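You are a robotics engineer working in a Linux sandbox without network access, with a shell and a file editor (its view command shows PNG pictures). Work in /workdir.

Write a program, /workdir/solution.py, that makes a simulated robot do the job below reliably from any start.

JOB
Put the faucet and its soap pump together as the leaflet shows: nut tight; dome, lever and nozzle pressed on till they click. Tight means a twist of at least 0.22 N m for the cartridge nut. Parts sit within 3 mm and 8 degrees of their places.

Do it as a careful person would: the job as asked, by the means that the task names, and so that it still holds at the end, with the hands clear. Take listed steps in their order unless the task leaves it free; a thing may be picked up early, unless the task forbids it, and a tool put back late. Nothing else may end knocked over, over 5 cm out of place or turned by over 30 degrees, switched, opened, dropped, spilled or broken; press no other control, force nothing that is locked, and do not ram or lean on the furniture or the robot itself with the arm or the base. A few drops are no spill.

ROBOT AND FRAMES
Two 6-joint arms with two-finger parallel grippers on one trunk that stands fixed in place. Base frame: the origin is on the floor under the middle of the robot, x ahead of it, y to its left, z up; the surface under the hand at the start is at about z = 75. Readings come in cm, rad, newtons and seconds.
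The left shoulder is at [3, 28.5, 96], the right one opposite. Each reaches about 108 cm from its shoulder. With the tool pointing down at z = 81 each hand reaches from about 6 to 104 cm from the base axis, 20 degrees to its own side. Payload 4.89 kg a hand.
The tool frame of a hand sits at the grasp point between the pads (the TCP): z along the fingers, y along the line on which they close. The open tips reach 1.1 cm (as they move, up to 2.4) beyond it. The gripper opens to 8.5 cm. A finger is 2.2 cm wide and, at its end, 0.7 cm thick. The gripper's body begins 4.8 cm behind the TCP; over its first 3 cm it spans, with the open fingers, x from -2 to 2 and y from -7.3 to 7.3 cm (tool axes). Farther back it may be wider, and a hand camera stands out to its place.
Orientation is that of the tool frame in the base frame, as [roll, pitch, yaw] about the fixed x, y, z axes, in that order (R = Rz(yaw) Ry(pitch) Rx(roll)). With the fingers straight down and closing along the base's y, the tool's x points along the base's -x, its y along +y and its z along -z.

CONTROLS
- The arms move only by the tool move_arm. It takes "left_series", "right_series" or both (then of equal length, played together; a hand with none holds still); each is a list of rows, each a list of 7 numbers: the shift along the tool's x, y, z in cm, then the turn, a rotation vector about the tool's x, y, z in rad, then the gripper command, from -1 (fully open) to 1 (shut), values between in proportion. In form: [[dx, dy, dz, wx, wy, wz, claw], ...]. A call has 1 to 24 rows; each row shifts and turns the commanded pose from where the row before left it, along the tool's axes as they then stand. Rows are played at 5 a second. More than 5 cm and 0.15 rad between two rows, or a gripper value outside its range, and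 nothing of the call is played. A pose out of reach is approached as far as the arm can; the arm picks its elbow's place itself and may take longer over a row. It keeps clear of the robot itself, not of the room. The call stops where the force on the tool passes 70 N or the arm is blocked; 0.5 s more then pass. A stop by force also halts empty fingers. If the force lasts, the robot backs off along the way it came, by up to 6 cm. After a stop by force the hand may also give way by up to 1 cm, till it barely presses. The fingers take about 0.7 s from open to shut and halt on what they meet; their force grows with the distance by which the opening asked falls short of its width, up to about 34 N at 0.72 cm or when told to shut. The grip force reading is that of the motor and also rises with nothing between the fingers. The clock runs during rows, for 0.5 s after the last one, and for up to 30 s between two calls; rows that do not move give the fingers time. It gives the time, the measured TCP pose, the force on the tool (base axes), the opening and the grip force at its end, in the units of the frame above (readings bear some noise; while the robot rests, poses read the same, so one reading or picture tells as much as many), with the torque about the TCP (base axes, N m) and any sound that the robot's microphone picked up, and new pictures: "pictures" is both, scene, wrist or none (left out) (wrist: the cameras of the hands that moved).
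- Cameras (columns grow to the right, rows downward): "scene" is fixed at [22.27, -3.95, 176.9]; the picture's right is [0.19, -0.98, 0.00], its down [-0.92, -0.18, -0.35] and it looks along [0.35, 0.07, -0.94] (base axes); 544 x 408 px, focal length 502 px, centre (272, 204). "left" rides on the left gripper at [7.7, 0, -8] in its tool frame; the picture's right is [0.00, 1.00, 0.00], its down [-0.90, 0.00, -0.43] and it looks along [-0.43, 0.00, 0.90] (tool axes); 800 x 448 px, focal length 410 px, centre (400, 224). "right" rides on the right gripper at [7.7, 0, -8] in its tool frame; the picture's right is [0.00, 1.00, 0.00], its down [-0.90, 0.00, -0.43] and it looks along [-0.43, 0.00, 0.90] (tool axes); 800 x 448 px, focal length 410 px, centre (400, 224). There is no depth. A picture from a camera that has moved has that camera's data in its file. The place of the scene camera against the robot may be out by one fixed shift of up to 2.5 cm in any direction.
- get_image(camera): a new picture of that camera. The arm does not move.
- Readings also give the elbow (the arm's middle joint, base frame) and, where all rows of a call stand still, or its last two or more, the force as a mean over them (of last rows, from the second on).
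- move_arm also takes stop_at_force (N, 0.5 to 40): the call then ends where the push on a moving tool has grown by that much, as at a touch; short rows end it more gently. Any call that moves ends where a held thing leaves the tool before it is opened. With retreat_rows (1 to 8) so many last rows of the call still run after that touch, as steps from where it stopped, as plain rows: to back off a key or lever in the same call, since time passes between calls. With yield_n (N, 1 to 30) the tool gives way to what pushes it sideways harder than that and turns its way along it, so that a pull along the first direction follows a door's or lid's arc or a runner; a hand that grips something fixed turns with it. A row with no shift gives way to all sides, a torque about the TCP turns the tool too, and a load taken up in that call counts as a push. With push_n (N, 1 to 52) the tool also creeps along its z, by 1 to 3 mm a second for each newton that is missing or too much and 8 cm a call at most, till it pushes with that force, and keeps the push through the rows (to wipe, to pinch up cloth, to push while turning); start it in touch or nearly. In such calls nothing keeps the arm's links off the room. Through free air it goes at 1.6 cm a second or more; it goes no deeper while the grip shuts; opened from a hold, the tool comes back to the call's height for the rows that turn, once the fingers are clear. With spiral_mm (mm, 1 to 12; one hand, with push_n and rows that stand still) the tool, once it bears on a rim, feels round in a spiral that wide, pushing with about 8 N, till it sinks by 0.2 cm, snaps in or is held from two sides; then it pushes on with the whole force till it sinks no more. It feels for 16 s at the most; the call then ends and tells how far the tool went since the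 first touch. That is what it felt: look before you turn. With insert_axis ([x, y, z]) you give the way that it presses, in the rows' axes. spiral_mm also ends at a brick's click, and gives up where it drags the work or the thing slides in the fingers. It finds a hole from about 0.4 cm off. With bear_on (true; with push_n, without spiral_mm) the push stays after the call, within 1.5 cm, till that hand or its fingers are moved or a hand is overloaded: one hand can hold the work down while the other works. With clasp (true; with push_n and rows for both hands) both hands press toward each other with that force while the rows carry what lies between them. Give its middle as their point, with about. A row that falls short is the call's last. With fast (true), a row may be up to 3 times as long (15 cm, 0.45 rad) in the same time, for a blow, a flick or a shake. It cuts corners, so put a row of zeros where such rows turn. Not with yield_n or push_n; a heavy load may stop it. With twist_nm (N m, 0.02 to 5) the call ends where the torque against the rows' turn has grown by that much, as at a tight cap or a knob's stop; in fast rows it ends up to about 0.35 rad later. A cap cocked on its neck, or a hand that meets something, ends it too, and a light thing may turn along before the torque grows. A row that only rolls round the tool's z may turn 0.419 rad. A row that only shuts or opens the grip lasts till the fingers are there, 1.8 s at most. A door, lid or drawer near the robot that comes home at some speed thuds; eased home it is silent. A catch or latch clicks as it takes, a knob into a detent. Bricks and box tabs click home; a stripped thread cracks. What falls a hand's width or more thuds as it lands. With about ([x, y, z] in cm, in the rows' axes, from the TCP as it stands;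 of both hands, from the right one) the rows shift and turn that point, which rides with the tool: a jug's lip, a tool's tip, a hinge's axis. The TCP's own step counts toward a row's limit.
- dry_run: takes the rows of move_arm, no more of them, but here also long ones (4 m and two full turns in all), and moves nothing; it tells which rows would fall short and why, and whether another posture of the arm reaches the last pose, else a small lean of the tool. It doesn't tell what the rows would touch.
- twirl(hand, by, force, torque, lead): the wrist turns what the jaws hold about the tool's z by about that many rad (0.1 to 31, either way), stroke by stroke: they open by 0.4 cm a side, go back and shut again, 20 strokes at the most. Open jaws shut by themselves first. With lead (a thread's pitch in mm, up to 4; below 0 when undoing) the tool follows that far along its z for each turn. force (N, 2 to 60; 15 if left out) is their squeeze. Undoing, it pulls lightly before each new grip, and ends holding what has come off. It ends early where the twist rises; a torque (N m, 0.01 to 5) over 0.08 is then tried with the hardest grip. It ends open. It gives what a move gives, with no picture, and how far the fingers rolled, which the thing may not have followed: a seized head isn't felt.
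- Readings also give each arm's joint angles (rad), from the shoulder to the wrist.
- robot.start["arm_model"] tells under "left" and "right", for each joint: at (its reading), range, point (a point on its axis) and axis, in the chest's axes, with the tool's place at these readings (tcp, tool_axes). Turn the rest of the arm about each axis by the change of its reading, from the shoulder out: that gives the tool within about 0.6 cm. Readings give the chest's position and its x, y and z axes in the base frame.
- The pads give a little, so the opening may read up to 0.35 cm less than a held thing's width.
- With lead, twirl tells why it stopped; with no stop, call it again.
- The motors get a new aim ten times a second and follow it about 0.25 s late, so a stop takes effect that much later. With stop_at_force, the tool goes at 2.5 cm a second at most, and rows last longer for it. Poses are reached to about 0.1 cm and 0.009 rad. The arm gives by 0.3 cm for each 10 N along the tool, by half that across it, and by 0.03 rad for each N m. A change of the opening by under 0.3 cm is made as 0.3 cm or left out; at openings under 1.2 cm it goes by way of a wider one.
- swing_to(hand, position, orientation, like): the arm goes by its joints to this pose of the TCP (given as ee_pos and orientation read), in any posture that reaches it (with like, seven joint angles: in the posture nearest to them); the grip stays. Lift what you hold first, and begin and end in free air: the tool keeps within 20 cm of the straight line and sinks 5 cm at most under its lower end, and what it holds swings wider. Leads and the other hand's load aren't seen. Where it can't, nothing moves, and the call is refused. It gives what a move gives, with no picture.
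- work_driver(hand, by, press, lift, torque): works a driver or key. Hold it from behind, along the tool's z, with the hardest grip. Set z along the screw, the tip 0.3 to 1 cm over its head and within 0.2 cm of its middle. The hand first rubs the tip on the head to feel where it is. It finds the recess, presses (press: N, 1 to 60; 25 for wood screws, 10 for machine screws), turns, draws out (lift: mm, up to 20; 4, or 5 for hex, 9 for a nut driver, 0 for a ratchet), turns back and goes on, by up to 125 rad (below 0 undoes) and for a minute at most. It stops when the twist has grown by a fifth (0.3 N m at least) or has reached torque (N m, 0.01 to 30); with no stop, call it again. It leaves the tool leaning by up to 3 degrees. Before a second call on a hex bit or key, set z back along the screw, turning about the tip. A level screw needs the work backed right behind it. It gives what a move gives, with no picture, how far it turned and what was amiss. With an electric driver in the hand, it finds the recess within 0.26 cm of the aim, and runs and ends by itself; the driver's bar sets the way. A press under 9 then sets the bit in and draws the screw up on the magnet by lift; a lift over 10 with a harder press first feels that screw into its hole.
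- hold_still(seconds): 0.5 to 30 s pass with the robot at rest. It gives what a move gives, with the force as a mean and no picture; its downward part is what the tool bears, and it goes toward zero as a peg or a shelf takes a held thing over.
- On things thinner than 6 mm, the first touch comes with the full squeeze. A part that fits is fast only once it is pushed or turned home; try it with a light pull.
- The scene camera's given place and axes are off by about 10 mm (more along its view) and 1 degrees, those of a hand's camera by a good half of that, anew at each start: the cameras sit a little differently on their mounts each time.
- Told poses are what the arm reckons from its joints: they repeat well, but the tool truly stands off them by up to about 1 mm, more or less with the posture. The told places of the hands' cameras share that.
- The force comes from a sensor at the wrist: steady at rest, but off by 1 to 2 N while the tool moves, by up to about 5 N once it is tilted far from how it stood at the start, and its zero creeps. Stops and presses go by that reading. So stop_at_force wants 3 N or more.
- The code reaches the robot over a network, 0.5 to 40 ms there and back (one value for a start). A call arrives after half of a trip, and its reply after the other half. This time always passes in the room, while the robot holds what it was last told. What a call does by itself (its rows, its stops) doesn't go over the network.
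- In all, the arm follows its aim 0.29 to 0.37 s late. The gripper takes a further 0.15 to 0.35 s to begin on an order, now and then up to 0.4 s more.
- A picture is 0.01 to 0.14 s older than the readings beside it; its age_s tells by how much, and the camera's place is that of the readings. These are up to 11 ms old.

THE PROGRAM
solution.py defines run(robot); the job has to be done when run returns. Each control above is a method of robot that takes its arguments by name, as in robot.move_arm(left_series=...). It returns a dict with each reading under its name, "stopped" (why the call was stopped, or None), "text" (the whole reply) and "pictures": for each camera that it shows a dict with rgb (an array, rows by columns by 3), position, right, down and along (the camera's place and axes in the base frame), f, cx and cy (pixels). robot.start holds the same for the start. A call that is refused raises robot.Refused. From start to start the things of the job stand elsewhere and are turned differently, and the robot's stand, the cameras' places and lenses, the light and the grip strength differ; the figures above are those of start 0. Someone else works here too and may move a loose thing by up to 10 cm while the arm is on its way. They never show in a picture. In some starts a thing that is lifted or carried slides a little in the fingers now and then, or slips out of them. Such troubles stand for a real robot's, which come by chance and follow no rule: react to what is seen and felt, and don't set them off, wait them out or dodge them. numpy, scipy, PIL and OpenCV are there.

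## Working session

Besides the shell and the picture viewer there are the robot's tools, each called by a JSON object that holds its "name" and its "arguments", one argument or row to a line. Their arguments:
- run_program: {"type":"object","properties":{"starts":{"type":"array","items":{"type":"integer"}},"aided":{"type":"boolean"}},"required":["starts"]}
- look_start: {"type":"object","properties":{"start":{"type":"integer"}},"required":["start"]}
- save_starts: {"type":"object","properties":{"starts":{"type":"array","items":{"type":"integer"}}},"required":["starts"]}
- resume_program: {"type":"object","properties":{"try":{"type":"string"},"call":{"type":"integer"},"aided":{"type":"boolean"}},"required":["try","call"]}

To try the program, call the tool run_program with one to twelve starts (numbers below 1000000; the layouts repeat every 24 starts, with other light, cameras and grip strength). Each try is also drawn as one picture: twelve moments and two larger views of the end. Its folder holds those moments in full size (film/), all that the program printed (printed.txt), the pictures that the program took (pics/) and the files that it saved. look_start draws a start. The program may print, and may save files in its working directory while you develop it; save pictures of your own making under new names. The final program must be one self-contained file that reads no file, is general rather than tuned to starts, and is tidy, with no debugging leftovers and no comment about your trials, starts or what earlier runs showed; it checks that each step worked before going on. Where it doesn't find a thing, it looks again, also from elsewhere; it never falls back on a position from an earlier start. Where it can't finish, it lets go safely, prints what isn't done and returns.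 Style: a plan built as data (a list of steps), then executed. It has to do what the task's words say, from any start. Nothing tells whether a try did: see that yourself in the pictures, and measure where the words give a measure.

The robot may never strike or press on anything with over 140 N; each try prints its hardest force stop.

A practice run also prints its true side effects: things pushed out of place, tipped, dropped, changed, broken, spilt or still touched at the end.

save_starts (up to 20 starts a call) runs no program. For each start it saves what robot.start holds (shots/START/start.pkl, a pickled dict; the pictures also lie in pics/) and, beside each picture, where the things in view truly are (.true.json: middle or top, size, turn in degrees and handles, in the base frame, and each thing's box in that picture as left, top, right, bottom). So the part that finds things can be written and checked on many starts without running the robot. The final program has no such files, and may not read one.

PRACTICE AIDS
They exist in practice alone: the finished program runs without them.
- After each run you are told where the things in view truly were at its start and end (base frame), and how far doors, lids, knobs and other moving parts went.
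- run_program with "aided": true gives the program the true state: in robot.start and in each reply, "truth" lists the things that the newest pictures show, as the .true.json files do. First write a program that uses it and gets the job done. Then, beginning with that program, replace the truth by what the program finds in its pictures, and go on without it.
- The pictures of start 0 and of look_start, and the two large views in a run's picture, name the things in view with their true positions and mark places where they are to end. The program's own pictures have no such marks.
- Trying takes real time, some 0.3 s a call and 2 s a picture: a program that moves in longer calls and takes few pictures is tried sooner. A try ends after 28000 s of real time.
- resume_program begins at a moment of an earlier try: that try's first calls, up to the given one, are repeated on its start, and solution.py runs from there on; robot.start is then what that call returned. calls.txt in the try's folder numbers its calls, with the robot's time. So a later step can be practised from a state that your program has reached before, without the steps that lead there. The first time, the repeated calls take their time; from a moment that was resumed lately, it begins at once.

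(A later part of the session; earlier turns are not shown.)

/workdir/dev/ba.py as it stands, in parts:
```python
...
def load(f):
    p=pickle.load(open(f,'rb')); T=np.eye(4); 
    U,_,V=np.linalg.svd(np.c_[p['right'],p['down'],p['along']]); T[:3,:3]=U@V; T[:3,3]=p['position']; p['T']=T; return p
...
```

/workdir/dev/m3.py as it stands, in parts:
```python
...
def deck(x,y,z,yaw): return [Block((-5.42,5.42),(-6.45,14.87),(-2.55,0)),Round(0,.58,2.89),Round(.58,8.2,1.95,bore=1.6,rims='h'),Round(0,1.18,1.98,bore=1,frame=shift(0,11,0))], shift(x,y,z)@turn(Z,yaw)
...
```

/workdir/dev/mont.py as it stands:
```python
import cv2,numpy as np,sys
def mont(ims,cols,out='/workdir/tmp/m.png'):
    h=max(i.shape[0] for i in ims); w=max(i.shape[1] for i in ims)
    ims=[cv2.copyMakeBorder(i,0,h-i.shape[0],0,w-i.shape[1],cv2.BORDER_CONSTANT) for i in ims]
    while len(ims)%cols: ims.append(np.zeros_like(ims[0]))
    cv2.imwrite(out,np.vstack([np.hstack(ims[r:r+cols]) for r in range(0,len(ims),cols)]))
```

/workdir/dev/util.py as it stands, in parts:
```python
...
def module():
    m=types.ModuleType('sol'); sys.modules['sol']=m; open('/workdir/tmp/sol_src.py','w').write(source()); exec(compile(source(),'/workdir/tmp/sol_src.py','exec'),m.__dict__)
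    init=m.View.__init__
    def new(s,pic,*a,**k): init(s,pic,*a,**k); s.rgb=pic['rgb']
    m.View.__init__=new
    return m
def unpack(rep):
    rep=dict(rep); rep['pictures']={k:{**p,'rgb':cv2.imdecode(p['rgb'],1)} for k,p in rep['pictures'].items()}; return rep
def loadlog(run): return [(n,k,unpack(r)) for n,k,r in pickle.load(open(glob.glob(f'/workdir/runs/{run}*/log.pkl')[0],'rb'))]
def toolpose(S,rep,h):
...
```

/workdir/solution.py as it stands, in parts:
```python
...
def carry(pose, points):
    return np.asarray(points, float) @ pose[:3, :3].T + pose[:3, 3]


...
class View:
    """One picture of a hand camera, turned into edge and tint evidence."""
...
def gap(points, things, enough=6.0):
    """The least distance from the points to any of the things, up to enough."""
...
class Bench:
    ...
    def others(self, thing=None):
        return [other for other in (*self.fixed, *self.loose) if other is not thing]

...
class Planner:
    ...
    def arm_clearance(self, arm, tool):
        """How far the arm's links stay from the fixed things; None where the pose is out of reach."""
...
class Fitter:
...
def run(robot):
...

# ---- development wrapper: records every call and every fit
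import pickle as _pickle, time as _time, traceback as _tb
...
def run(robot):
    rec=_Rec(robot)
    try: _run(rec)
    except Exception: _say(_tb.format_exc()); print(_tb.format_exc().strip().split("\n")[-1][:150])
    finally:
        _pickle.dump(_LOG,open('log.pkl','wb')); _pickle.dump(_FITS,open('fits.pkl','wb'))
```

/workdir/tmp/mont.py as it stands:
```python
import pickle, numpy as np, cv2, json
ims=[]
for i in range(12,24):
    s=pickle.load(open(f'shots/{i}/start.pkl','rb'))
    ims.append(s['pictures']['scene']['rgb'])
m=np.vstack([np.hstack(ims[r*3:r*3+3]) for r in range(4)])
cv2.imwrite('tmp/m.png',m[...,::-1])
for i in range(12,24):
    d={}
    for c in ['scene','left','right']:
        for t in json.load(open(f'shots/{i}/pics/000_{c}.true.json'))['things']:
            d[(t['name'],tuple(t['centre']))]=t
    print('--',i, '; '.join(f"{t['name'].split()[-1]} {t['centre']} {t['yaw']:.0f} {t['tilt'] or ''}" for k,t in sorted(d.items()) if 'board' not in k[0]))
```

```bash
cd /workdir; cut -c1-240 runs/012_start0/dev.txt | head -120
```

```text
[45] CHOOSE bearing ring right cost 3.1 at [49.13 -3.87 75.09] open 1.4 tilt 0.0 spin -150.0 slide [0. 0.] cpu 4.0
[47]   fit RING 0.9 moved [-0.08 -0.05  0.02] [ 0.1 -0.1 -0.2] in deck [17.54  2.42 -6.89]
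[49] move_arm r 13 {'stop_at_force': 5.0} pos [49.0, -3.91, 78.81] F [0.2, -0.7, 0.2] w 6.53 0.0 
[50] move_arm r 5 {'stop_at_force': 5.0} pos [49.11, -3.96, 77.33] F [0.1, 0.3, 0.8] w 6.53 0.1 
[51] move_arm r 1 {} pos [49.11, -3.96, 77.35] F [0.2, 0.3, 0.6] w 5.08 33.5 
[54]   fit RING 0.88 moved [ 0.06 -0.04 -0.09] [ 0.2 -0.6  0. ] in deck [-0.1   0.02  8.98]
[54]   fit DECK 0.83 moved [ 0.01  0.02 -0.02] [ 0.   0.  -0.1] in deck [ 0.01  0.02 -0.02]
[56] move_arm r 3 {'stop_at_force': 5.0} pos [66.57, -1.42, 92.91] F [0.3, -0.2, 0.2] w 5.08 33.3 
[57] move_arm r 17 {'stop_at_force': 5.0} pos [66.62, -1.58, 88.13] F [0.4, 0.7, 0.2] w 5.08 33.8 stopped in row 13 (right hand): touch
[58] move_arm r 12 {'push_n': 9, 'insert_axis': [-0.010999778168008751, -0.0035924285084230297, 0.9999330474275098], 'spiral_mm': 3} pos [66.65, -1.52, 85.84] F [-0.6, 0.0, 1.6] w 5.08 33.0 the right tool went since the first touch: [0.03, 
[59] move_arm r 1 {} pos [66.64, -1.52, 85.83] F [0.3, 0.4, 0.6] w 5.95 0.0 
[61]   fit RING 0.83 moved [-0.05 -0.03  0.15] [ 0.4 -0.8 -0.1] in deck [0.05 0.03 0.95]
[61]   fit RING 0.79 moved [-0.08 -0.05 -0.08] [ 0.4 -0.3 -0. ] in deck [0.08 0.05 1.32]
[61] CHOOSE cartridge nut right cost 3.5 at [58.36 -7.37 75.01] open 1.4 tilt 0.0 spin 180.0 slide [-0.7  0. ] cpu 0.6
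[61] CHOOSE cartridge nut right cost 3.5 at [58.36 -7.37 75.01] open 1.4 tilt 0.0 spin 180.0 slide [-0.7  0. ] cpu 0.5
[63]   fit NUT 0.86 moved [-0.05 -0.07  0.01] [0.1 0.  0. ] in deck [ 8.29  5.93 -6.98]
[63]   fit DOME 0.62 moved [-0.02 -0.09  0.  ] [-0. -0.  0.] in deck [ 6.43 18.83 -6.99]
[65] move_arm r 13 {'stop_at_force': 5.0} pos [58.29, -7.52, 79.0] F [0.4, 0.3, 0.7] w 6.24 0.0 
[66] move_arm r 5 {'stop_at_force': 5.0} pos [58.27, -7.43, 77.49] F [0.1, -0.1, 0.3] w 6.24 0.0 
[67] move_arm r 1 {} pos [58.28, -7.38, 77.41] F [0.3, -0.1, 0.2] w 4.88 33.4 
[70]   fit NUT 0.76 moved [ 0.09  0.05 -0.05] [-0.  -0.3  0. ] in deck [15.96 10.96 -4.54]
[70]   fit DECK 0.0 moved [0. 0. 0.] [0. 0. 0.] in deck [0. 0. 0.]
[72] move_arm r 8 {'stop_at_force': 3.5} pos [50.43, -12.58, 77.44] F [0.3, 0.6, 0.1] w 4.88 33.2 stopped in row 8 (right hand): touch
[73] move_arm r 1 {} pos [50.42, -12.58, 77.44] F [-0.1, 0.5, -0.1] w 5.72 0.0 
[75]   fit NUT 0.89 moved [-0.04 -0.02 -0.06] [ 0.4 -0.1  0. ] in deck [16.06 11.04 -7.06]
[75]   fit NUT 0.88 moved [-0.1  -0.01 -0.56] [0.7 0.4 0. ] in deck [16.12 11.03 -6.96]
[75] CHOOSE nozzle right cost 4.8 at [49.62  3.69 75.04] open 1.4 tilt 15.0 spin -15.0 slide [-0.61  0.35] cpu 1.4
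[75] CHOOSE spout left cost 7.7 at [75.14  5.69 75.55] open 1.4 tilt 0.0 spin 15.0 slide [ 1.3  -0.75] cpu 4.5
[78] move_arm l 1 {} pos [73.5, 6.37, 85.78] F [-0.8, 0.5, -0.1] w 6.53 0.0 
[79]   fit SPOUT 0.67 moved [0.14 0.05 0.11] [ 0.4 -0.2 -0. ] in deck [-8.38 -7.2  -6.36]
[81] move_arm l 13 {'stop_at_force': 5.0} pos [74.19, 5.97, 80.49] F [-0.2, 0.9, 0.2] w 6.53 0.1 
[82] move_arm l 5 {'stop_at_force': 5.0} pos [74.48, 6.04, 78.99] F [-1.0, 0.6, -0.3] w 6.53 0.1 
[83] move_arm l 1 {} pos [74.49, 6.03, 79.01] F [-1.1, 0.7, -0.5] w 5.2 33.6 
[86]   fit SPOUT 0.75 moved [ 0.01 -0.13 -0.04] [-0.8  0.  -0. ] in deck [ 0.05 -0.12  9.07]
[86]   fit DECK 0.8 moved [0.04 0.01 0.01] [ 0.  -0.  -0.1] in deck [0.04 0.01 0.01]
[88] move_arm l 3 {'stop_at_force': 5.0} pos [66.57, -1.5, 94.01] F [0.0, 0.0, -1.6] w 5.2 34.0 
[89] move_arm l 18 {'stop_at_force': 5.0} pos [66.54, -1.48, 87.22] F [-0.4, -0.1, -1.7] w 5.2 33.2 stopped in row 18 (left hand): touch
[90] move_arm l 1 {} pos [66.53, -1.48, 87.22] F [-0.6, -0.1, 0.7] w 5.95 0.1 
[92]   fit SPOUT 0.73 moved [ 0.17 -0.04  0.14] [ 0.1  0.4 -0.2] in deck [ 0.17 -0.04  1.76]
[92]   fit SPOUT 0.65 moved [ 0.18 -0.03 -0.27] [ 0.2 -0.1  0.2] in deck [ 0.18 -0.03  1.95]
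[92] CHOOSE bearing ring right cost 3.5 at [ 52.   -34.94  74.93] open 1.4 tilt 0.0 spin -180.0 slide [0. 0.] cpu 1.0
[95]   fit RING 0.9 moved [-0.11  0.    0.06] [ 0.  -0.2  0.1] in deck [14.69 33.44 -7.01]
[95]   fit DOME 0.6 moved [0.03 0.04 0.  ] [-0.  0. -0.] in deck [ 6.38 18.7  -6.99]
[97] move_arm r 13 {'stop_at_force': 5.0} pos [51.89, -34.92, 78.94] F [0.1, -0.1, 0.7] w 6.53 0.0 
[98] move_arm r 5 {'stop_at_force': 5.0} pos [51.93, -34.93, 77.57] F [0.0, 0.6, 0.2] w 6.53 0.0 
[99] move_arm r 1 {} pos [51.94, -34.88, 78.03] F [0.3, -0.2, -0.2] w 3.87 0.2 stops so far: 1, the hardest at 70 N / stopped in row 1 (right hand): the force on the tool passed its limit at 70 N (the readings are from after the stop); the 
[99] TROUBLE the fingers missed the bearing ring
[100] move_arm r 1 {} pos [51.94, -34.88, 77.98] F [0.3, 0.1, 0.4] w 4.8 0.2 stops so far: 1, the hardest at 70 N
[101] move_arm r 5 {} pos [51.94, -34.87, 83.0] F [0.5, 0.2, 0.0] w 4.8 0.0 stops so far: 1, the hardest at 70 N
[102] move_arm r 24 {} pos [42.88, -38.35, 107.46] F [1.0, 1.0, 1.1] w 4.8 0.1 stops so far: 1, the hardest at 70 N
[104] move_arm r 8 {} pos [61.07, -38.49, 107.4] F [0.1, 0.8, 1.0] w 4.8 0.0 stops so far: 1, the hardest at 70 N
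[105]   fit CARTRIDGE 0.65 moved [0.07 0.01 0.  ] [ 0.  0. -0.] in deck [-16.29  27.47  -6.98]
[105] CHOOSE bearing ring right cost 2.5 at [ 52.21 -36.79  75.03] open 1.4 tilt 0.0 spin 165.0 slide [0. 0.] cpu 1.5
[106] move_arm r 21 {} pos [52.2, -36.68, 84.25] F [0.1, 0.2, 0.7] w 6.47 0.0 stops so far: 1, the hardest at 70 N
[107]   fit RING 0.91 moved [-0.23 -0.01  0.03] [-0.  -0.1 -0. ] in deck [14.6  35.3  -6.94]
[108] move_arm r 2 {} pos [52.02, -36.8, 83.83] F [0.2, 0.3, 0.6] w 6.47 0.1 stops so far: 1, the hardest at 70 N
[109] move_arm r 13 {'stop_at_force': 5.0} pos [51.87, -36.75, 78.82] F [-0.1, 0.6, 1.0] w 6.47 0.0 stops so far: 1, the hardest at 70 N
[110] move_arm r 5 {'stop_at_force': 5.0} pos [51.98, -36.76, 77.24] F [-0.1, 0.1, 0.6] w 6.47 0.0 stops so far: 1, the hardest at 70 N
[111] move_arm r 1 {} pos [51.98, -36.76, 77.26] F [0.2, 0.1, 0.7] w 5.12 34.3 stops so far: 1, the hardest at 70 N
[112] move_arm r 6 {} pos [51.98, -36.74, 80.27] F [0.4, 0.3, -0.4] w 5.12 33.5 stops so far: 1, the hardest at 70 N
[113] move_arm r 16 {} pos [66.41, -1.36, 93.32] F [-0.3, 0.3, 0.8] w 5.12 33.6 stops so far: 1, the hardest at 70 N
[114]   fit RING 0.9 moved [ 0.01  0.05 -0.04] [ 0.1 -0.5  0.1] in deck [ 0.17 -0.17  9.08]
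[114]   fit DECK 0.79 moved [ 0.04  0.03 -0.01] [-0. -0. -0.] in deck [ 0.04  0.03 -0.01]
[115] move_arm r 2 {} pos [66.54, -1.57, 93.3] F [0.2, 0.5, 0.7] w 5.12 33.4 stops so far: 1, the hardest at 70 N
[116] move_arm r 3 {'stop_at_force': 5.0} pos [66.59, -1.59, 92.77] F [0.1, 0.7, 0.8] w 5.12 33.9 stops so far: 1, the hardest at 70 N
[117] move_arm r 7 {'stop_at_force': 5.0} pos [66.64, -1.5, 90.44] F [-0.2, -0.3, 1.7] w 5.12 34.6 stops so far: 1, the hardest at 70 N / stopped in row 7 (right hand): touch
[118] move_arm r 1 {} pos [66.64, -1.5, 90.44] F [0.2, -0.2, 0.4] w 6.01 0.1 stops so far: 1, the hardest at 70 N
[119] move_arm r 6 {} pos [66.62, -1.49, 97.4] F [-0.2, 0.0, 0.0] w 6.01 0.1 stops so far: 1, the hardest at 70 N
[120]   fit RING 0.87 moved [-0.1   0.05  0.19] [-0.1 -0.9 -0. ] in deck [0.11 0.   6.34]
[120]   fit RING 0.89 moved [-0.13  0.06 -0.25] [-0.1 -1.1  0. ] in deck [0.14 0.01 6.5 ]
[120] TROUBLE the bearing ring does not sit right
[121] move_arm r 5 {} pos [66.63, -1.5, 102.41] F [0.6, 0.3, 0.0] w 6.01 0.0 stops so far: 1, the hardest at 70 N
[122] move_arm r 22 {} pos [57.6, -5.01, 107.53] F [0.3, 1.0, 0.4] w 6.01 0.1 stops so far: 1, the hardest at 70 N
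[124] move_arm r 8 {} pos [75.64, -5.05, 107.41] F [-0.2, 0.8, 0.8] w 6.01 0.0 stops so far: 1, the hardest at 70 N
[125] CHOOSE bearing ring right cost 5.9 at [66.45 -1.51 88.5 ] open 1.4 tilt 0.0 spin -45.0 slide [0. 0.] cpu 35.6
[126] move_arm r 24 {} pos [70.4, -3.06, 107.49] F [0.5, 0.1, 0.3] w 6.53 0.0 stops so far: 1, the hardest at 70 N
[127] move_arm r 22 {} pos [66.24, -1.66, 97.76] F [-0.1, 0.6, 0.3] w 6.53 0.1 stops so far: 1, the hardest at 70 N
[128]   fit RING 0.76 moved [ 0.11 -0.06 -0.03] [-0.2 -0.2 -0.8] in deck [0.02 0.01 6.47]
[128]   fit SPOUT_REST 0.75 moved [ 0.01 -0.04  0.  ] [-0.   0.   0.2] in deck [  0.91 -13.44  -7.02]
[128]   fit PUMP_BLOCK 0.84 moved [0.06 0.01 0.  ] [-0.   0.  -0.1] in deck [ -5.48 -27.11  -6.99]
[128]   fit DOME 0.64 moved [-0.01  0.06 -0.  ] [-0.  0. -0.] in deck [ 6.42 18.69 -7.  ]
[128]   fit NOZZLE 0.48 moved [ 0.02  0.01 -0.  ] [ 0.   0.  -0.1] in deck [16.96 -5.19 -6.96]
[128]   fit NUT 0.81 moved [-0.    0.02 -0.  ] [-0.  0.  0.] in deck [16.07 11.02 -7.06]
[129] move_arm r 2 {} pos [66.38, -1.56, 97.17] F [0.3, 0.2, 0.7] w 6.53 0.1 stops so far: 1, the hardest at 70 N
[130] move_arm r 13 {'stop_at_force': 5.0} pos [66.47, -1.54, 92.25] F [0.0, -0.1, 0.8] w 6.53 0.0 stops so far: 1, the hardest at 70 N
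[131] move_arm r 5 {'stop_at_force': 5.0} pos [66.55, -1.52, 90.66] F [-0.2, -0.5, 0.0] w 6.53 0.1 stops so far: 1, the hardest at 70 N
[132] move_arm r 1 {} pos [66.55, -1.51, 90.67] F [0.2, -0.3, 0.1] w 5.12 33.5 stops so far: 1, the hardest at 70 N
[133] move_arm r 6 {} pos [66.55, -1.52, 93.68] F [0.1, -0.1, -0.4] w 5.12 33.5 stops so far: 1, the hardest at 70 N
[134] move_arm r 24 {} pos [66.57, -1.47, 93.71] F [-0.1, 0.3, -0.1] w 5.12 33.2 stops so far: 1, the hardest at 70 N
[135] move_arm r 3 {} pos [66.59, -1.55, 93.3] F [0.4, 0.0, 0.4] w 5.12 33.8 stops so far: 1, the hardest at 70 N
[136]   fit RING 0.91 moved [-0.    0.05 -0.15] [-0.3 -0.6  0. ] in deck [-0.04  0.04  8.95]
[136]   fit DECK 0.8 moved [ 0.02  0.03 -0.01] [-0.  -0.  -0.1] in deck [ 0.02  0.03 -0.01]
[137] move_arm r 2 {} pos [66.49, -1.56, 93.4] F [0.1, 0.3, 0.0] w 5.12 33.9 stops so far: 1, the hardest at 70 N
[138] move_arm r 3 {'stop_at_force': 5.0} pos [66.51, -1.56, 92.96] F [-0.1, 0.3, 0.0] w 5.12 33.3 stops so far: 1, the hardest at 70 N
[139] move_arm r 8 {'stop_at_force': 5.0} pos [66.56, -1.55, 90.59] F [0.0, 0.4, 1.7] w 5.12 33.3 stops so far: 1, the hardest at 70 N / stopped in row 8 (right hand): touch
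[140] move_arm r 1 {} pos [66.55, -1.55, 90.59] F [0.3, 0.7, 0.7] w 6.01 0.1 stops so far: 1, the hardest at 70 N
[141] move_arm r 6 {} pos [66.51, -1.57, 97.6] F [0.0, 0.4, -0.5] w 6.01 0.1 stops so far: 1, the hardest at 70 N
[142]   fit RING 0.83 moved [ 0.06 -0.05  0.21] [ 0.5  0.8 -0. ] in deck [0.07 0.02 6.36]
[142]   fit RING 0.88 moved [ 0.08 -0.08 -0.24] [0.4 0.7 0. ] in deck [0.11 0.03 6.51]
[142] TROUBLE the bearing ring does not sit right
[143] move_arm r 5 {} pos [66.47, -1.58, 102.57] F [0.1, 0.8, 0.1] w 6.01 0.2 stops so far: 1, the hardest at 70 N
[144] move_arm r 22 {} pos [57.62, -5.11, 107.52] F [0.4, 0.5, 0.8] w 6.01 0.0 stops so far: 1, the hardest at 70 N
[146] move_arm r 8 {} pos [75.66, -4.95, 107.44] F [0.4, 0.6, 0.3] w 6.01 0.1 stops so far: 1, the hardest at 70 N
[147] CHOOSE bearing ring right cost 5.8 at [66.48 -1.53 88.51] open 1.4 tilt 0.0 spin 75.0 slide [0. 0.] cpu 33.3
[148] move_arm r 24 {} pos [69.73, -2.83, 107.46] F [0.5, 0.5, 0.4] w 6.53 0.0 stops so far: 1, the hardest at 70 N
[149] move_arm r 17 {} pos [66.41, -1.56, 97.77] F [-0.3, 0.2, 1.1] w 6.53 0.0 stops so far: 1, the hardest at 70 N
[150]   fit RING 0.84 moved [-0.03  0.12 -0.02] [ 0.2  0.  -0.6] in deck [-0.01  0.07  6.49]
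[150]   fit SPOUT_REST 0.77 moved [-0.   -0.04  0.  ] [-0.   0.   0.1] in deck [  0.89 -13.43  -7.02]
[150]   fit PUMP_BLOCK 0.8 moved [ 0.06 -0.02  0.  ] [-0.  -0.  -0.1] in deck [ -5.51 -27.11  -6.99]
[150]   fit NOZZLE 0.62 moved [ 0.   -0.02 -0.  ] [ 0.  -0.   0.1] in deck [16.97 -5.17 -6.96]
[150]   fit NUT 0.84 moved [-0.01  0.04 -0.  ] [-0.  0.  0.] in deck [16.08 11.   -7.06]
[151] move_arm r 2 {} pos [66.43, -1.66, 97.2] F [0.2, 0.1, 0.7] w 6.53 0.0 stops so far: 1, the hardest at 70 N
[152] move_arm r 13 {'stop_at_force': 5.0} pos [66.52, -1.64, 92.18] F [0.0, 0.4, 0.6] w 6.53 0.1 stops so far: 1, the hardest at 70 N
[153] move_arm r 5 {'stop_at_force': 5.0} pos [66.61, -1.55, 90.67] F [0.2, 0.6, 1.2] w 6.53 0.1 stops so far: 1, the hardest at 70 N
[154] move_arm r 1 {} pos [66.6, -1.56, 90.69] F [-0.2, 0.6, 1.1] w 5.12 33.4 stops so far: 1, the hardest at 70 N
[155] move_arm r 6 {} pos [66.57, -1.55, 93.64] F [0.2, -0.2, -0.5] w 5.12 33.7 stops so far: 1, the hardest at 70 N
[156] move_arm r 22 {} pos [66.62, -1.58, 93.35] F [-0.3, 0.5, 0.4] w 5.12 34.0 stops so far: 1, the hardest at 70 N
[157]   fit RING 0.9 moved [-0.05 -0.06 -0.18] [1.  0.4 0.1] in deck [-0.09  0.05  8.96]
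[157]   fit DECK 0.79 moved [ 0.01 -0.   -0.02] [-0. -0. -0.] in deck [ 0.01 -0.   -0.02]
[158] move_arm r 2 {} pos [66.5, -1.51, 93.43] F [0.7, 0.1, 0.2] w 5.12 33.9 stops so far: 1, the hardest at 70 N
```

```bash
cd /workdir; ls runs/012_start22 runs/012_start22/film; cat runs/012_start22/printed.txt | head; grep -n "TROUBLE\|CHOOSE\|left the tool" runs/011_start22/dev.txt | cut -c1-200; echo; grep -n "TROUBLE\|CHOOSE\|left the tool" runs/012_start7/dev.txt | cut -c1-200
```

```text
runs/012_start22:
calls.txt
dev.txt
film
film.png
fits.pkl
log.pkl
pics
printed.txt
solution.py

runs/012_start22/film:
00_0s.png
01_15s.png
02_30s.png
03_41s.png
04_53s.png
05_70s.png
06_91s.png
07_129s.png
08_150s.png
09_170s.png
10_198s.png
11_229s.png
<run_path>.Trouble: the left arm did not get through: stopped in row 3 (left hand): the held thing left the tool; the commanded pose is now the measur
1:[44] CHOOSE bearing ring right cost 2.5 at [ 41.1  -25.55  74.98] open 1.4 tilt 0.0 spin 180.0 slide [0. 0.] cpu 2.2
11:[58] CHOOSE spout right cost 19.1 at [55.01  5.67 77.62] open 1.4 tilt 72.0 spin 168.0 slide [0. 0.] cpu 1.3
14:[62] TROUBLE the fingers met something on their way to the spout

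1:[44] CHOOSE bearing ring right cost 3.3 at [ 64.05 -24.97  74.99] open 1.4 tilt 0.0 spin 180.0 slide [0. 0.] cpu 4.3
13:[59] CHOOSE bearing ring right cost 12.3 at [61.97 -2.05 75.  ] open 1.4 tilt 15.0 spin -150.0 slide [-0.  -1.5] cpu 3.5
14:[59] CHOOSE bearing ring right cost 53.2 at [61.97 -2.05 75.  ] open 1.4 tilt 15.0 spin -165.0 slide [-3.46 -2.  ] cpu 3.5
15:[59] CHOOSE bearing ring right cost 3.5 at [61.97 -2.05 75.  ] open 1.4 tilt 0.0 spin -180.0 slide [0. 0.] cpu 1.7
16:[59] CHOOSE spout right cost 8.2 at [61.96  9.19 75.64] open 1.4 tilt 30.0 spin 45.0 slide [0. 0.] cpu 4.7
35:[77] CHOOSE bearing ring right cost 3.1 at [61.97 -2.05 75.  ] open 1.4 tilt 0.0 spin -180.0 slide [0. 0.] cpu 1.6
46:[91] CHOOSE dome left cost 3.3 at [83.18  5.82 74.99] open 1.4 tilt 0.0 spin 151.0 slide [0. 0.] cpu 1.5
47:[91] CHOOSE spout right cost 3.5 at [ 67.35 -22.64  75.73] open 1.4 tilt 0.0 spin -0.0 slide [0. 0.] cpu 0.9
61:[108] CHOOSE bearing ring right cost 2.9 at [55.37 -7.56 75.05] open 1.4 tilt 0.0 spin -150.0 slide [0. 0.] cpu 3.1
74:[123] TROUBLE the bearing ring does not sit right
75:[129] CHOOSE bearing ring left cost 6.0 at [71.32  3.46 88.49] open 1.4 tilt 0.0 spin 30.0 slide [0. 0.] cpu 37.4
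83:[138] move_arm l 24 {} pos [71.44, 3.52, 93.76] F [0.3, -0.9, -0.4] w 3.04 1.8 stopped in row 11 (left hand): the held thing left the tool; the commanded pose is now the measured one
84:[138] TROUBLE the part slipped out of the fingers
88:[179] TROUBLE the bearing ring was not found
91:[217] TROUBLE the bearing ring was not found
94:[255] TROUBLE the bearing ring was not found
97:[293] TROUBLE the bearing ring was not found
```

```bash
cd /workdir/dev; python show.py 012_start22 61 69 71 75 82 77 79 2>&1 | tail -3
```

```text
    n,k,r=log[c]; r=unpack(r); h=k['camera']; last=[x[2] for x in log[:c] if 'left_ee_pos' in x[2]][-1]
                                 ~^^^^^^^^^^
KeyError: 'camera'
```

```bash
cd /workdir; cat runs/012_start22/calls.txt | sed -n 58,90p | cut -c1-120; sed -n 74,86p runs/012_start7/dev.txt | cut -c1-200
```

```text
58 144.2 s move_arm
59 144.2 s get_image
60 150.3 s move_arm
61 150.3 s get_image
62 151.6 s move_arm
63 154.8 s move_arm
64 156.5 s move_arm
65 157.7 s move_arm
66 159.5 s move_arm
67 161.2 s move_arm
68 162.8 s move_arm
69 167.4 s move_arm
70 167.5 s get_image
71 169.8 s move_arm
72 169.8 s get_image
73 185.2 s move_arm
74 191.3 s move_arm
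75 191.3 s get_image
76 193.1 s move_arm
77 198.3 s move_arm
78 198.3 s get_image
79 200.7 s move_arm
80 200.7 s get_image
81 221.1 s move_arm
82 221.1 s get_image
83 222.4 s move_arm
84 225.6 s move_arm
85 227.2 s move_arm
86 228.5 s move_arm
87 229.5 s move_arm
[123] TROUBLE the bearing ring does not sit right
[129] CHOOSE bearing ring left cost 6.0 at [71.32  3.46 88.49] open 1.4 tilt 0.0 spin 30.0 slide [0. 0.] cpu 37.4
[132]   fit RING 0.82 moved [ 0.15  0.09 -0.02] [ 0.  -0.1 -0.1] in deck [-0.02 -0.02  6.47]
[132]   fit NUT 0.81 moved [-0.03 -0.01 -0.  ] [-0.  0.  0.] in deck [-7.66 20.02 -7.04]
[132]   fit CARTRIDGE 0.63 moved [ 0.02 -0.07  0.  ] [-0.   0.   0.2] in deck [16.95 24.56 -7.03]
[132]   fit NOZZLE 0.56 moved [ 0.   -0.04  0.  ] [0.  0.  0.6] in deck [ 18.14 -14.22  -7.05]
[134] move_arm l 13 {'stop_at_force': 5.0} pos [71.35, 3.53, 92.14] F [0.5, -0.4, 0.5] w 6.53 0.2 
[135] move_arm l 5 {'stop_at_force': 5.0} pos [71.45, 3.56, 90.77] F [0.5, -0.6, 0.4] w 6.53 0.1 
[136] move_arm l 1 {} pos [71.45, 3.56, 90.78] F [0.4, -0.6, 0.6] w 5.15 32.7 
[138] move_arm l 24 {} pos [71.44, 3.52, 93.76] F [0.3, -0.9, -0.4] w 3.04 1.8 stopped in row 11 (left hand): the held thing left the tool; the commanded pose is now the measured one
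[138] TROUBLE the part slipped out of the fingers
[139] move_arm l 1 {} pos [71.44, 3.53, 93.76] F [0.7, -0.5, 0.4] w 3.87 0.0 
[145]   fit NOZZLE 0.58 moved [-0.01 -0.06  0.  ] [0.  0.  0.5] in deck [ 18.16 -14.24  -7.05]
```

View /workdir/runs/012_start22/film.png

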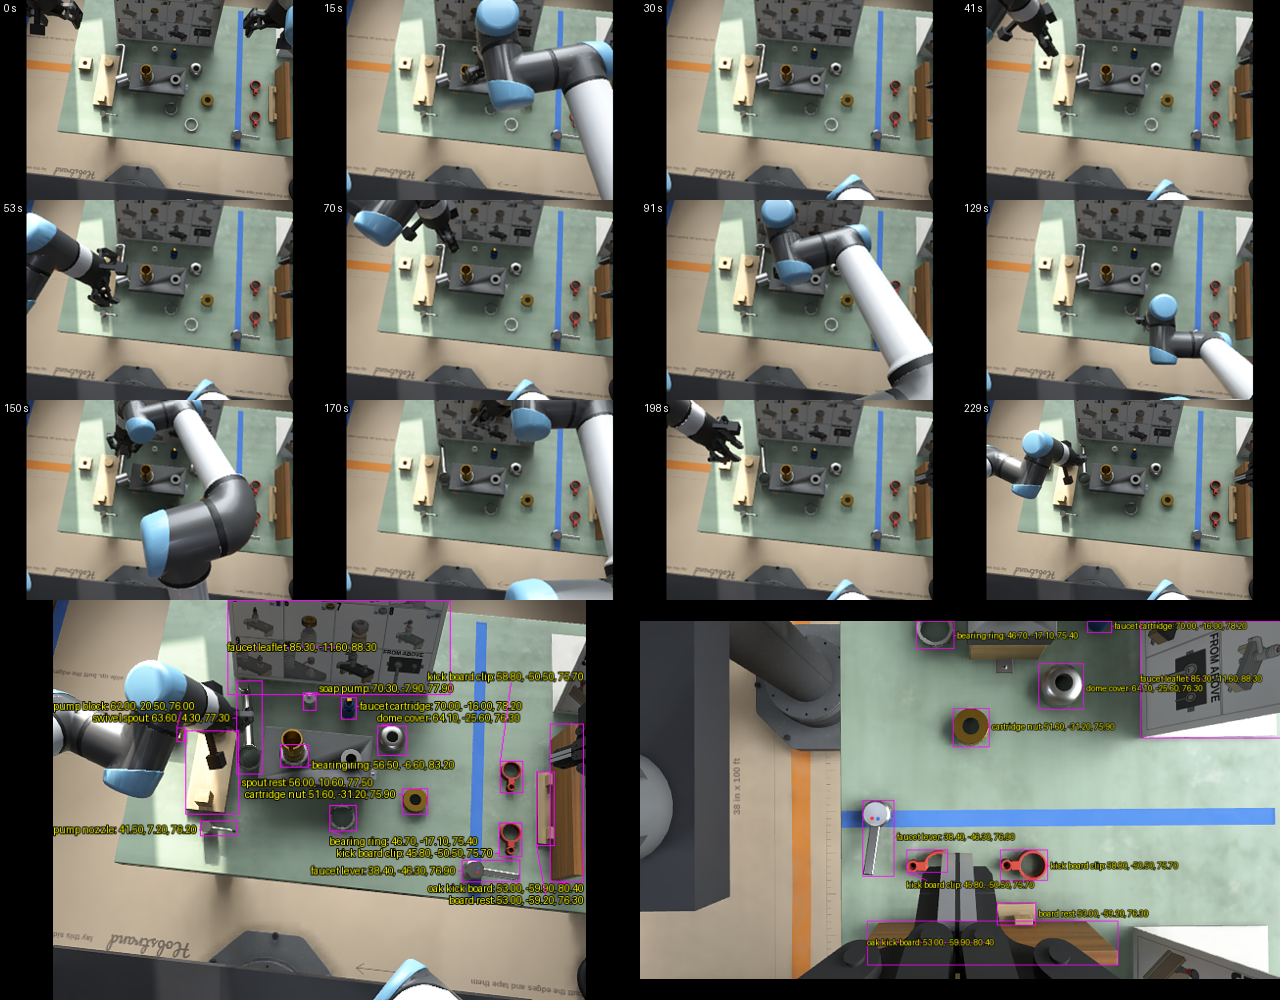

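```bash
cd /workdir/dev; python show.py 012_start22 61 75 82 2>&1 | tail -3; python - <<'E'
from util import *
log=pickle.load(open('/workdir/runs/012_start22/log.pkl','rb'))
for i in range(64,69):
    n,k,r=log[i]; print(i,n,len(k.get('right_series',[])),r['right_ee_pos'],r['right_orientation'],r['right_force'],r['right_torque'],r['right_grip_width'],r['right_finger_force'],r.get('heard'))
print(np.array(log[67][1]['right_series'])[:8])
E
```

```text
64 move_arm 5 [62.45, 4.85, 78.42] [2.948, -0.297, -3.067] [1.2, 0.4, 1.5] [-0.13, 0.13, 0.04] 3.36 0.1 None
65 move_arm 1 [62.41, 4.81, 78.46] [2.949, -0.297, -3.068] [0.4, 0.6, 4.3] [-0.13, 0.02, -0.02] 2.08 29.8 None
66 move_arm 6 [62.42, 4.79, 81.38] [2.948, -0.297, -3.067] [1.2, 0.8, -1.8] [-0.15, 0.12, 0.03] 2.08 29.5 None
67 move_arm 24 [62.5, 4.73, 97.18] [2.946, -0.299, -3.068] [2.3, 1.2, 1.0] [-0.22, 0.3, 0.07] 0.0 24.6 None
68 move_arm 5 [64.05, 3.82, 101.86] [2.946, -0.299, -3.068] [1.3, 1.0, 0.9] [-0.2, 0.17, 0.04] 0.0 24.8 None
[[ 1.14  0.72 -3.67  0.   -0.   -0.    1.  ]
 [ 1.14  0.72 -3.67  0.    0.    0.    1.  ]
 [ 1.14  0.72 -3.67  0.    0.    0.    1.  ]
 [ 1.14  0.72 -3.67  0.    0.    0.    1.  ]
 [ 1.14  0.72 -3.67  0.    0.    0.    1.  ]
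 [ 0.52 -0.41  0.08 -0.03 -0.04 -0.1   1.  ]
 [ 0.56 -0.36  0.05 -0.03 -0.04 -0.1   1.  ]
 [ 0.59 -0.3   0.01 -0.03 -0.05 -0.1   1.  ]]
```

View /workdir/tmp/m.png

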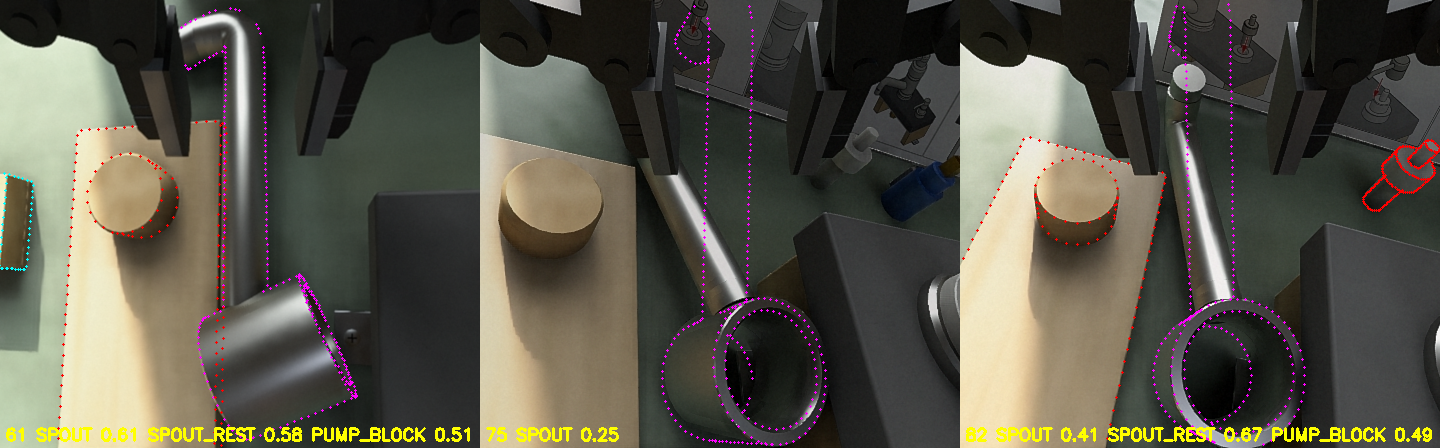

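```bash
cd /workdir/dev; cat > replay.py <<'E'
"""Replays a logged run against the current source (or the run's own) and returns the fitter at the end."""
from util import *
import traceback
class End(BaseException): pass
class Fake:
    class Refused(Exception): pass
    def __init__(s,log,upto=None,loud=True): s.log=log; s.i=0; s.start=unpack(log[0][2]); s.upto=upto or len(log)-1; s.loud=loud
    def __getattr__(s,name):
        def call(**k):
            s.i+=1
            if s.i>s.upto: raise End()
            n,kk,r=s.log[s.i]
            if n!=name or any(('series' in a) and (a not in kk) for a in k): print('diverged at',s.i,n,name); raise End()
            return unpack(r)
        return call
def replay(run,upto=None,own=False):
    d=glob.glob(f'/workdir/runs/{run}')[0]
    if own:
        import util; src=open(d+'/solution.py').read().split('# ---- development wrapper')[0]; util.source=lambda: src
    S=module(); log=pickle.load(open(d+'/log.pkl','rb')); robot=Fake(log,upto); box={}
    init=S.Fitter.__init__
    def new(s,*a): init(s,*a); box['f']=s
    S.Fitter.__init__=new
    vinit=S.View.__init__
    def vnew(s,*a,**k): vinit(s,*a,**k); s.call=robot.i; box.setdefault('views',{})[robot.i]=s
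    S.View.__init__=vnew
    tb=None
    try: S.run(robot)
    except End: tb=sys.exc_info()[2]
    except Exception: traceback.print_exc(limit=-3); tb=sys.exc_info()[2]
    frames={}
    while tb: frames[tb.tb_frame.f_code.co_name]=tb.tb_frame.f_locals; tb=tb.tb_next
    return S,box['f'],frames,box.get('views')
E
cat > /tmp/a.py <<'E'
import sys; sys.path.insert(0,'/workdir/dev')
from replay import *
S,f,fr,vs=replay('012_start2')
L=fr['route']; arm=L['arm']; print(L['start'],L['goal'],L['best'][0]); print(f.bench.deck.pose, f.bench.leaflet.pose)
P=f.planner
print(P.arm_clearance(arm,L['start']),P.arm_clearance(arm,L['goal']),S.gap(S.carry(L['goal'],L['body']),f.bench.others()))
E
python /tmp/a.py 2>&1 | tail -30
```

```text
Traceback (most recent call last):
  File "/workdir/tmp/sol_src.py", line 1180, in survey
    self.move(arm, shift(*over) @ turn(Z, heading(over - arm.base) + side) @ DOWN)
    ~~~~~~~~~^^^^^^^^^^^^^^^^^^^^^^^^^^^^^^^^^^^^^^^^^^^^^^^^^^^^^^^^^^^^^^^^^^^^^
  File "/workdir/tmp/sol_src.py", line 1113, in move
    arm.follow(*self.planner.route(arm, goal))
                ~~~~~~~~~~~~~~~~~~^^^^^^^^^^^
  File "/workdir/tmp/sol_src.py", line 1086, in route
    raise Trouble(f"no clear way for the {arm.name} arm")
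sol.Trouble: no clear way for the right arm
[[ -0.     1.     0.    49.96]
 [  0.9   -0.     0.43 -45.49]
 [  0.43   0.    -0.9  110.53]
 [  0.     0.     0.     1.  ]] [[-0.98  0.18  0.   73.5 ]
 [ 0.18  0.98 -0.    6.51]
 [-0.    0.   -1.   96.  ]
 [ 0.    0.    0.    1.  ]] -inf
[[ 1.   -0.    0.   73.5 ]
 [ 0.    1.    0.    6.51]
 [ 0.    0.    1.   82.  ]
 [ 0.    0.    0.    1.  ]] [[ 1.   -0.02  0.   54.49]
 [ 0.02  1.    0.    0.24]
 [-0.   -0.    1.   75.  ]
 [ 0.    0.    0.    1.  ]]
6.0 6.0 5.238274947997297
```

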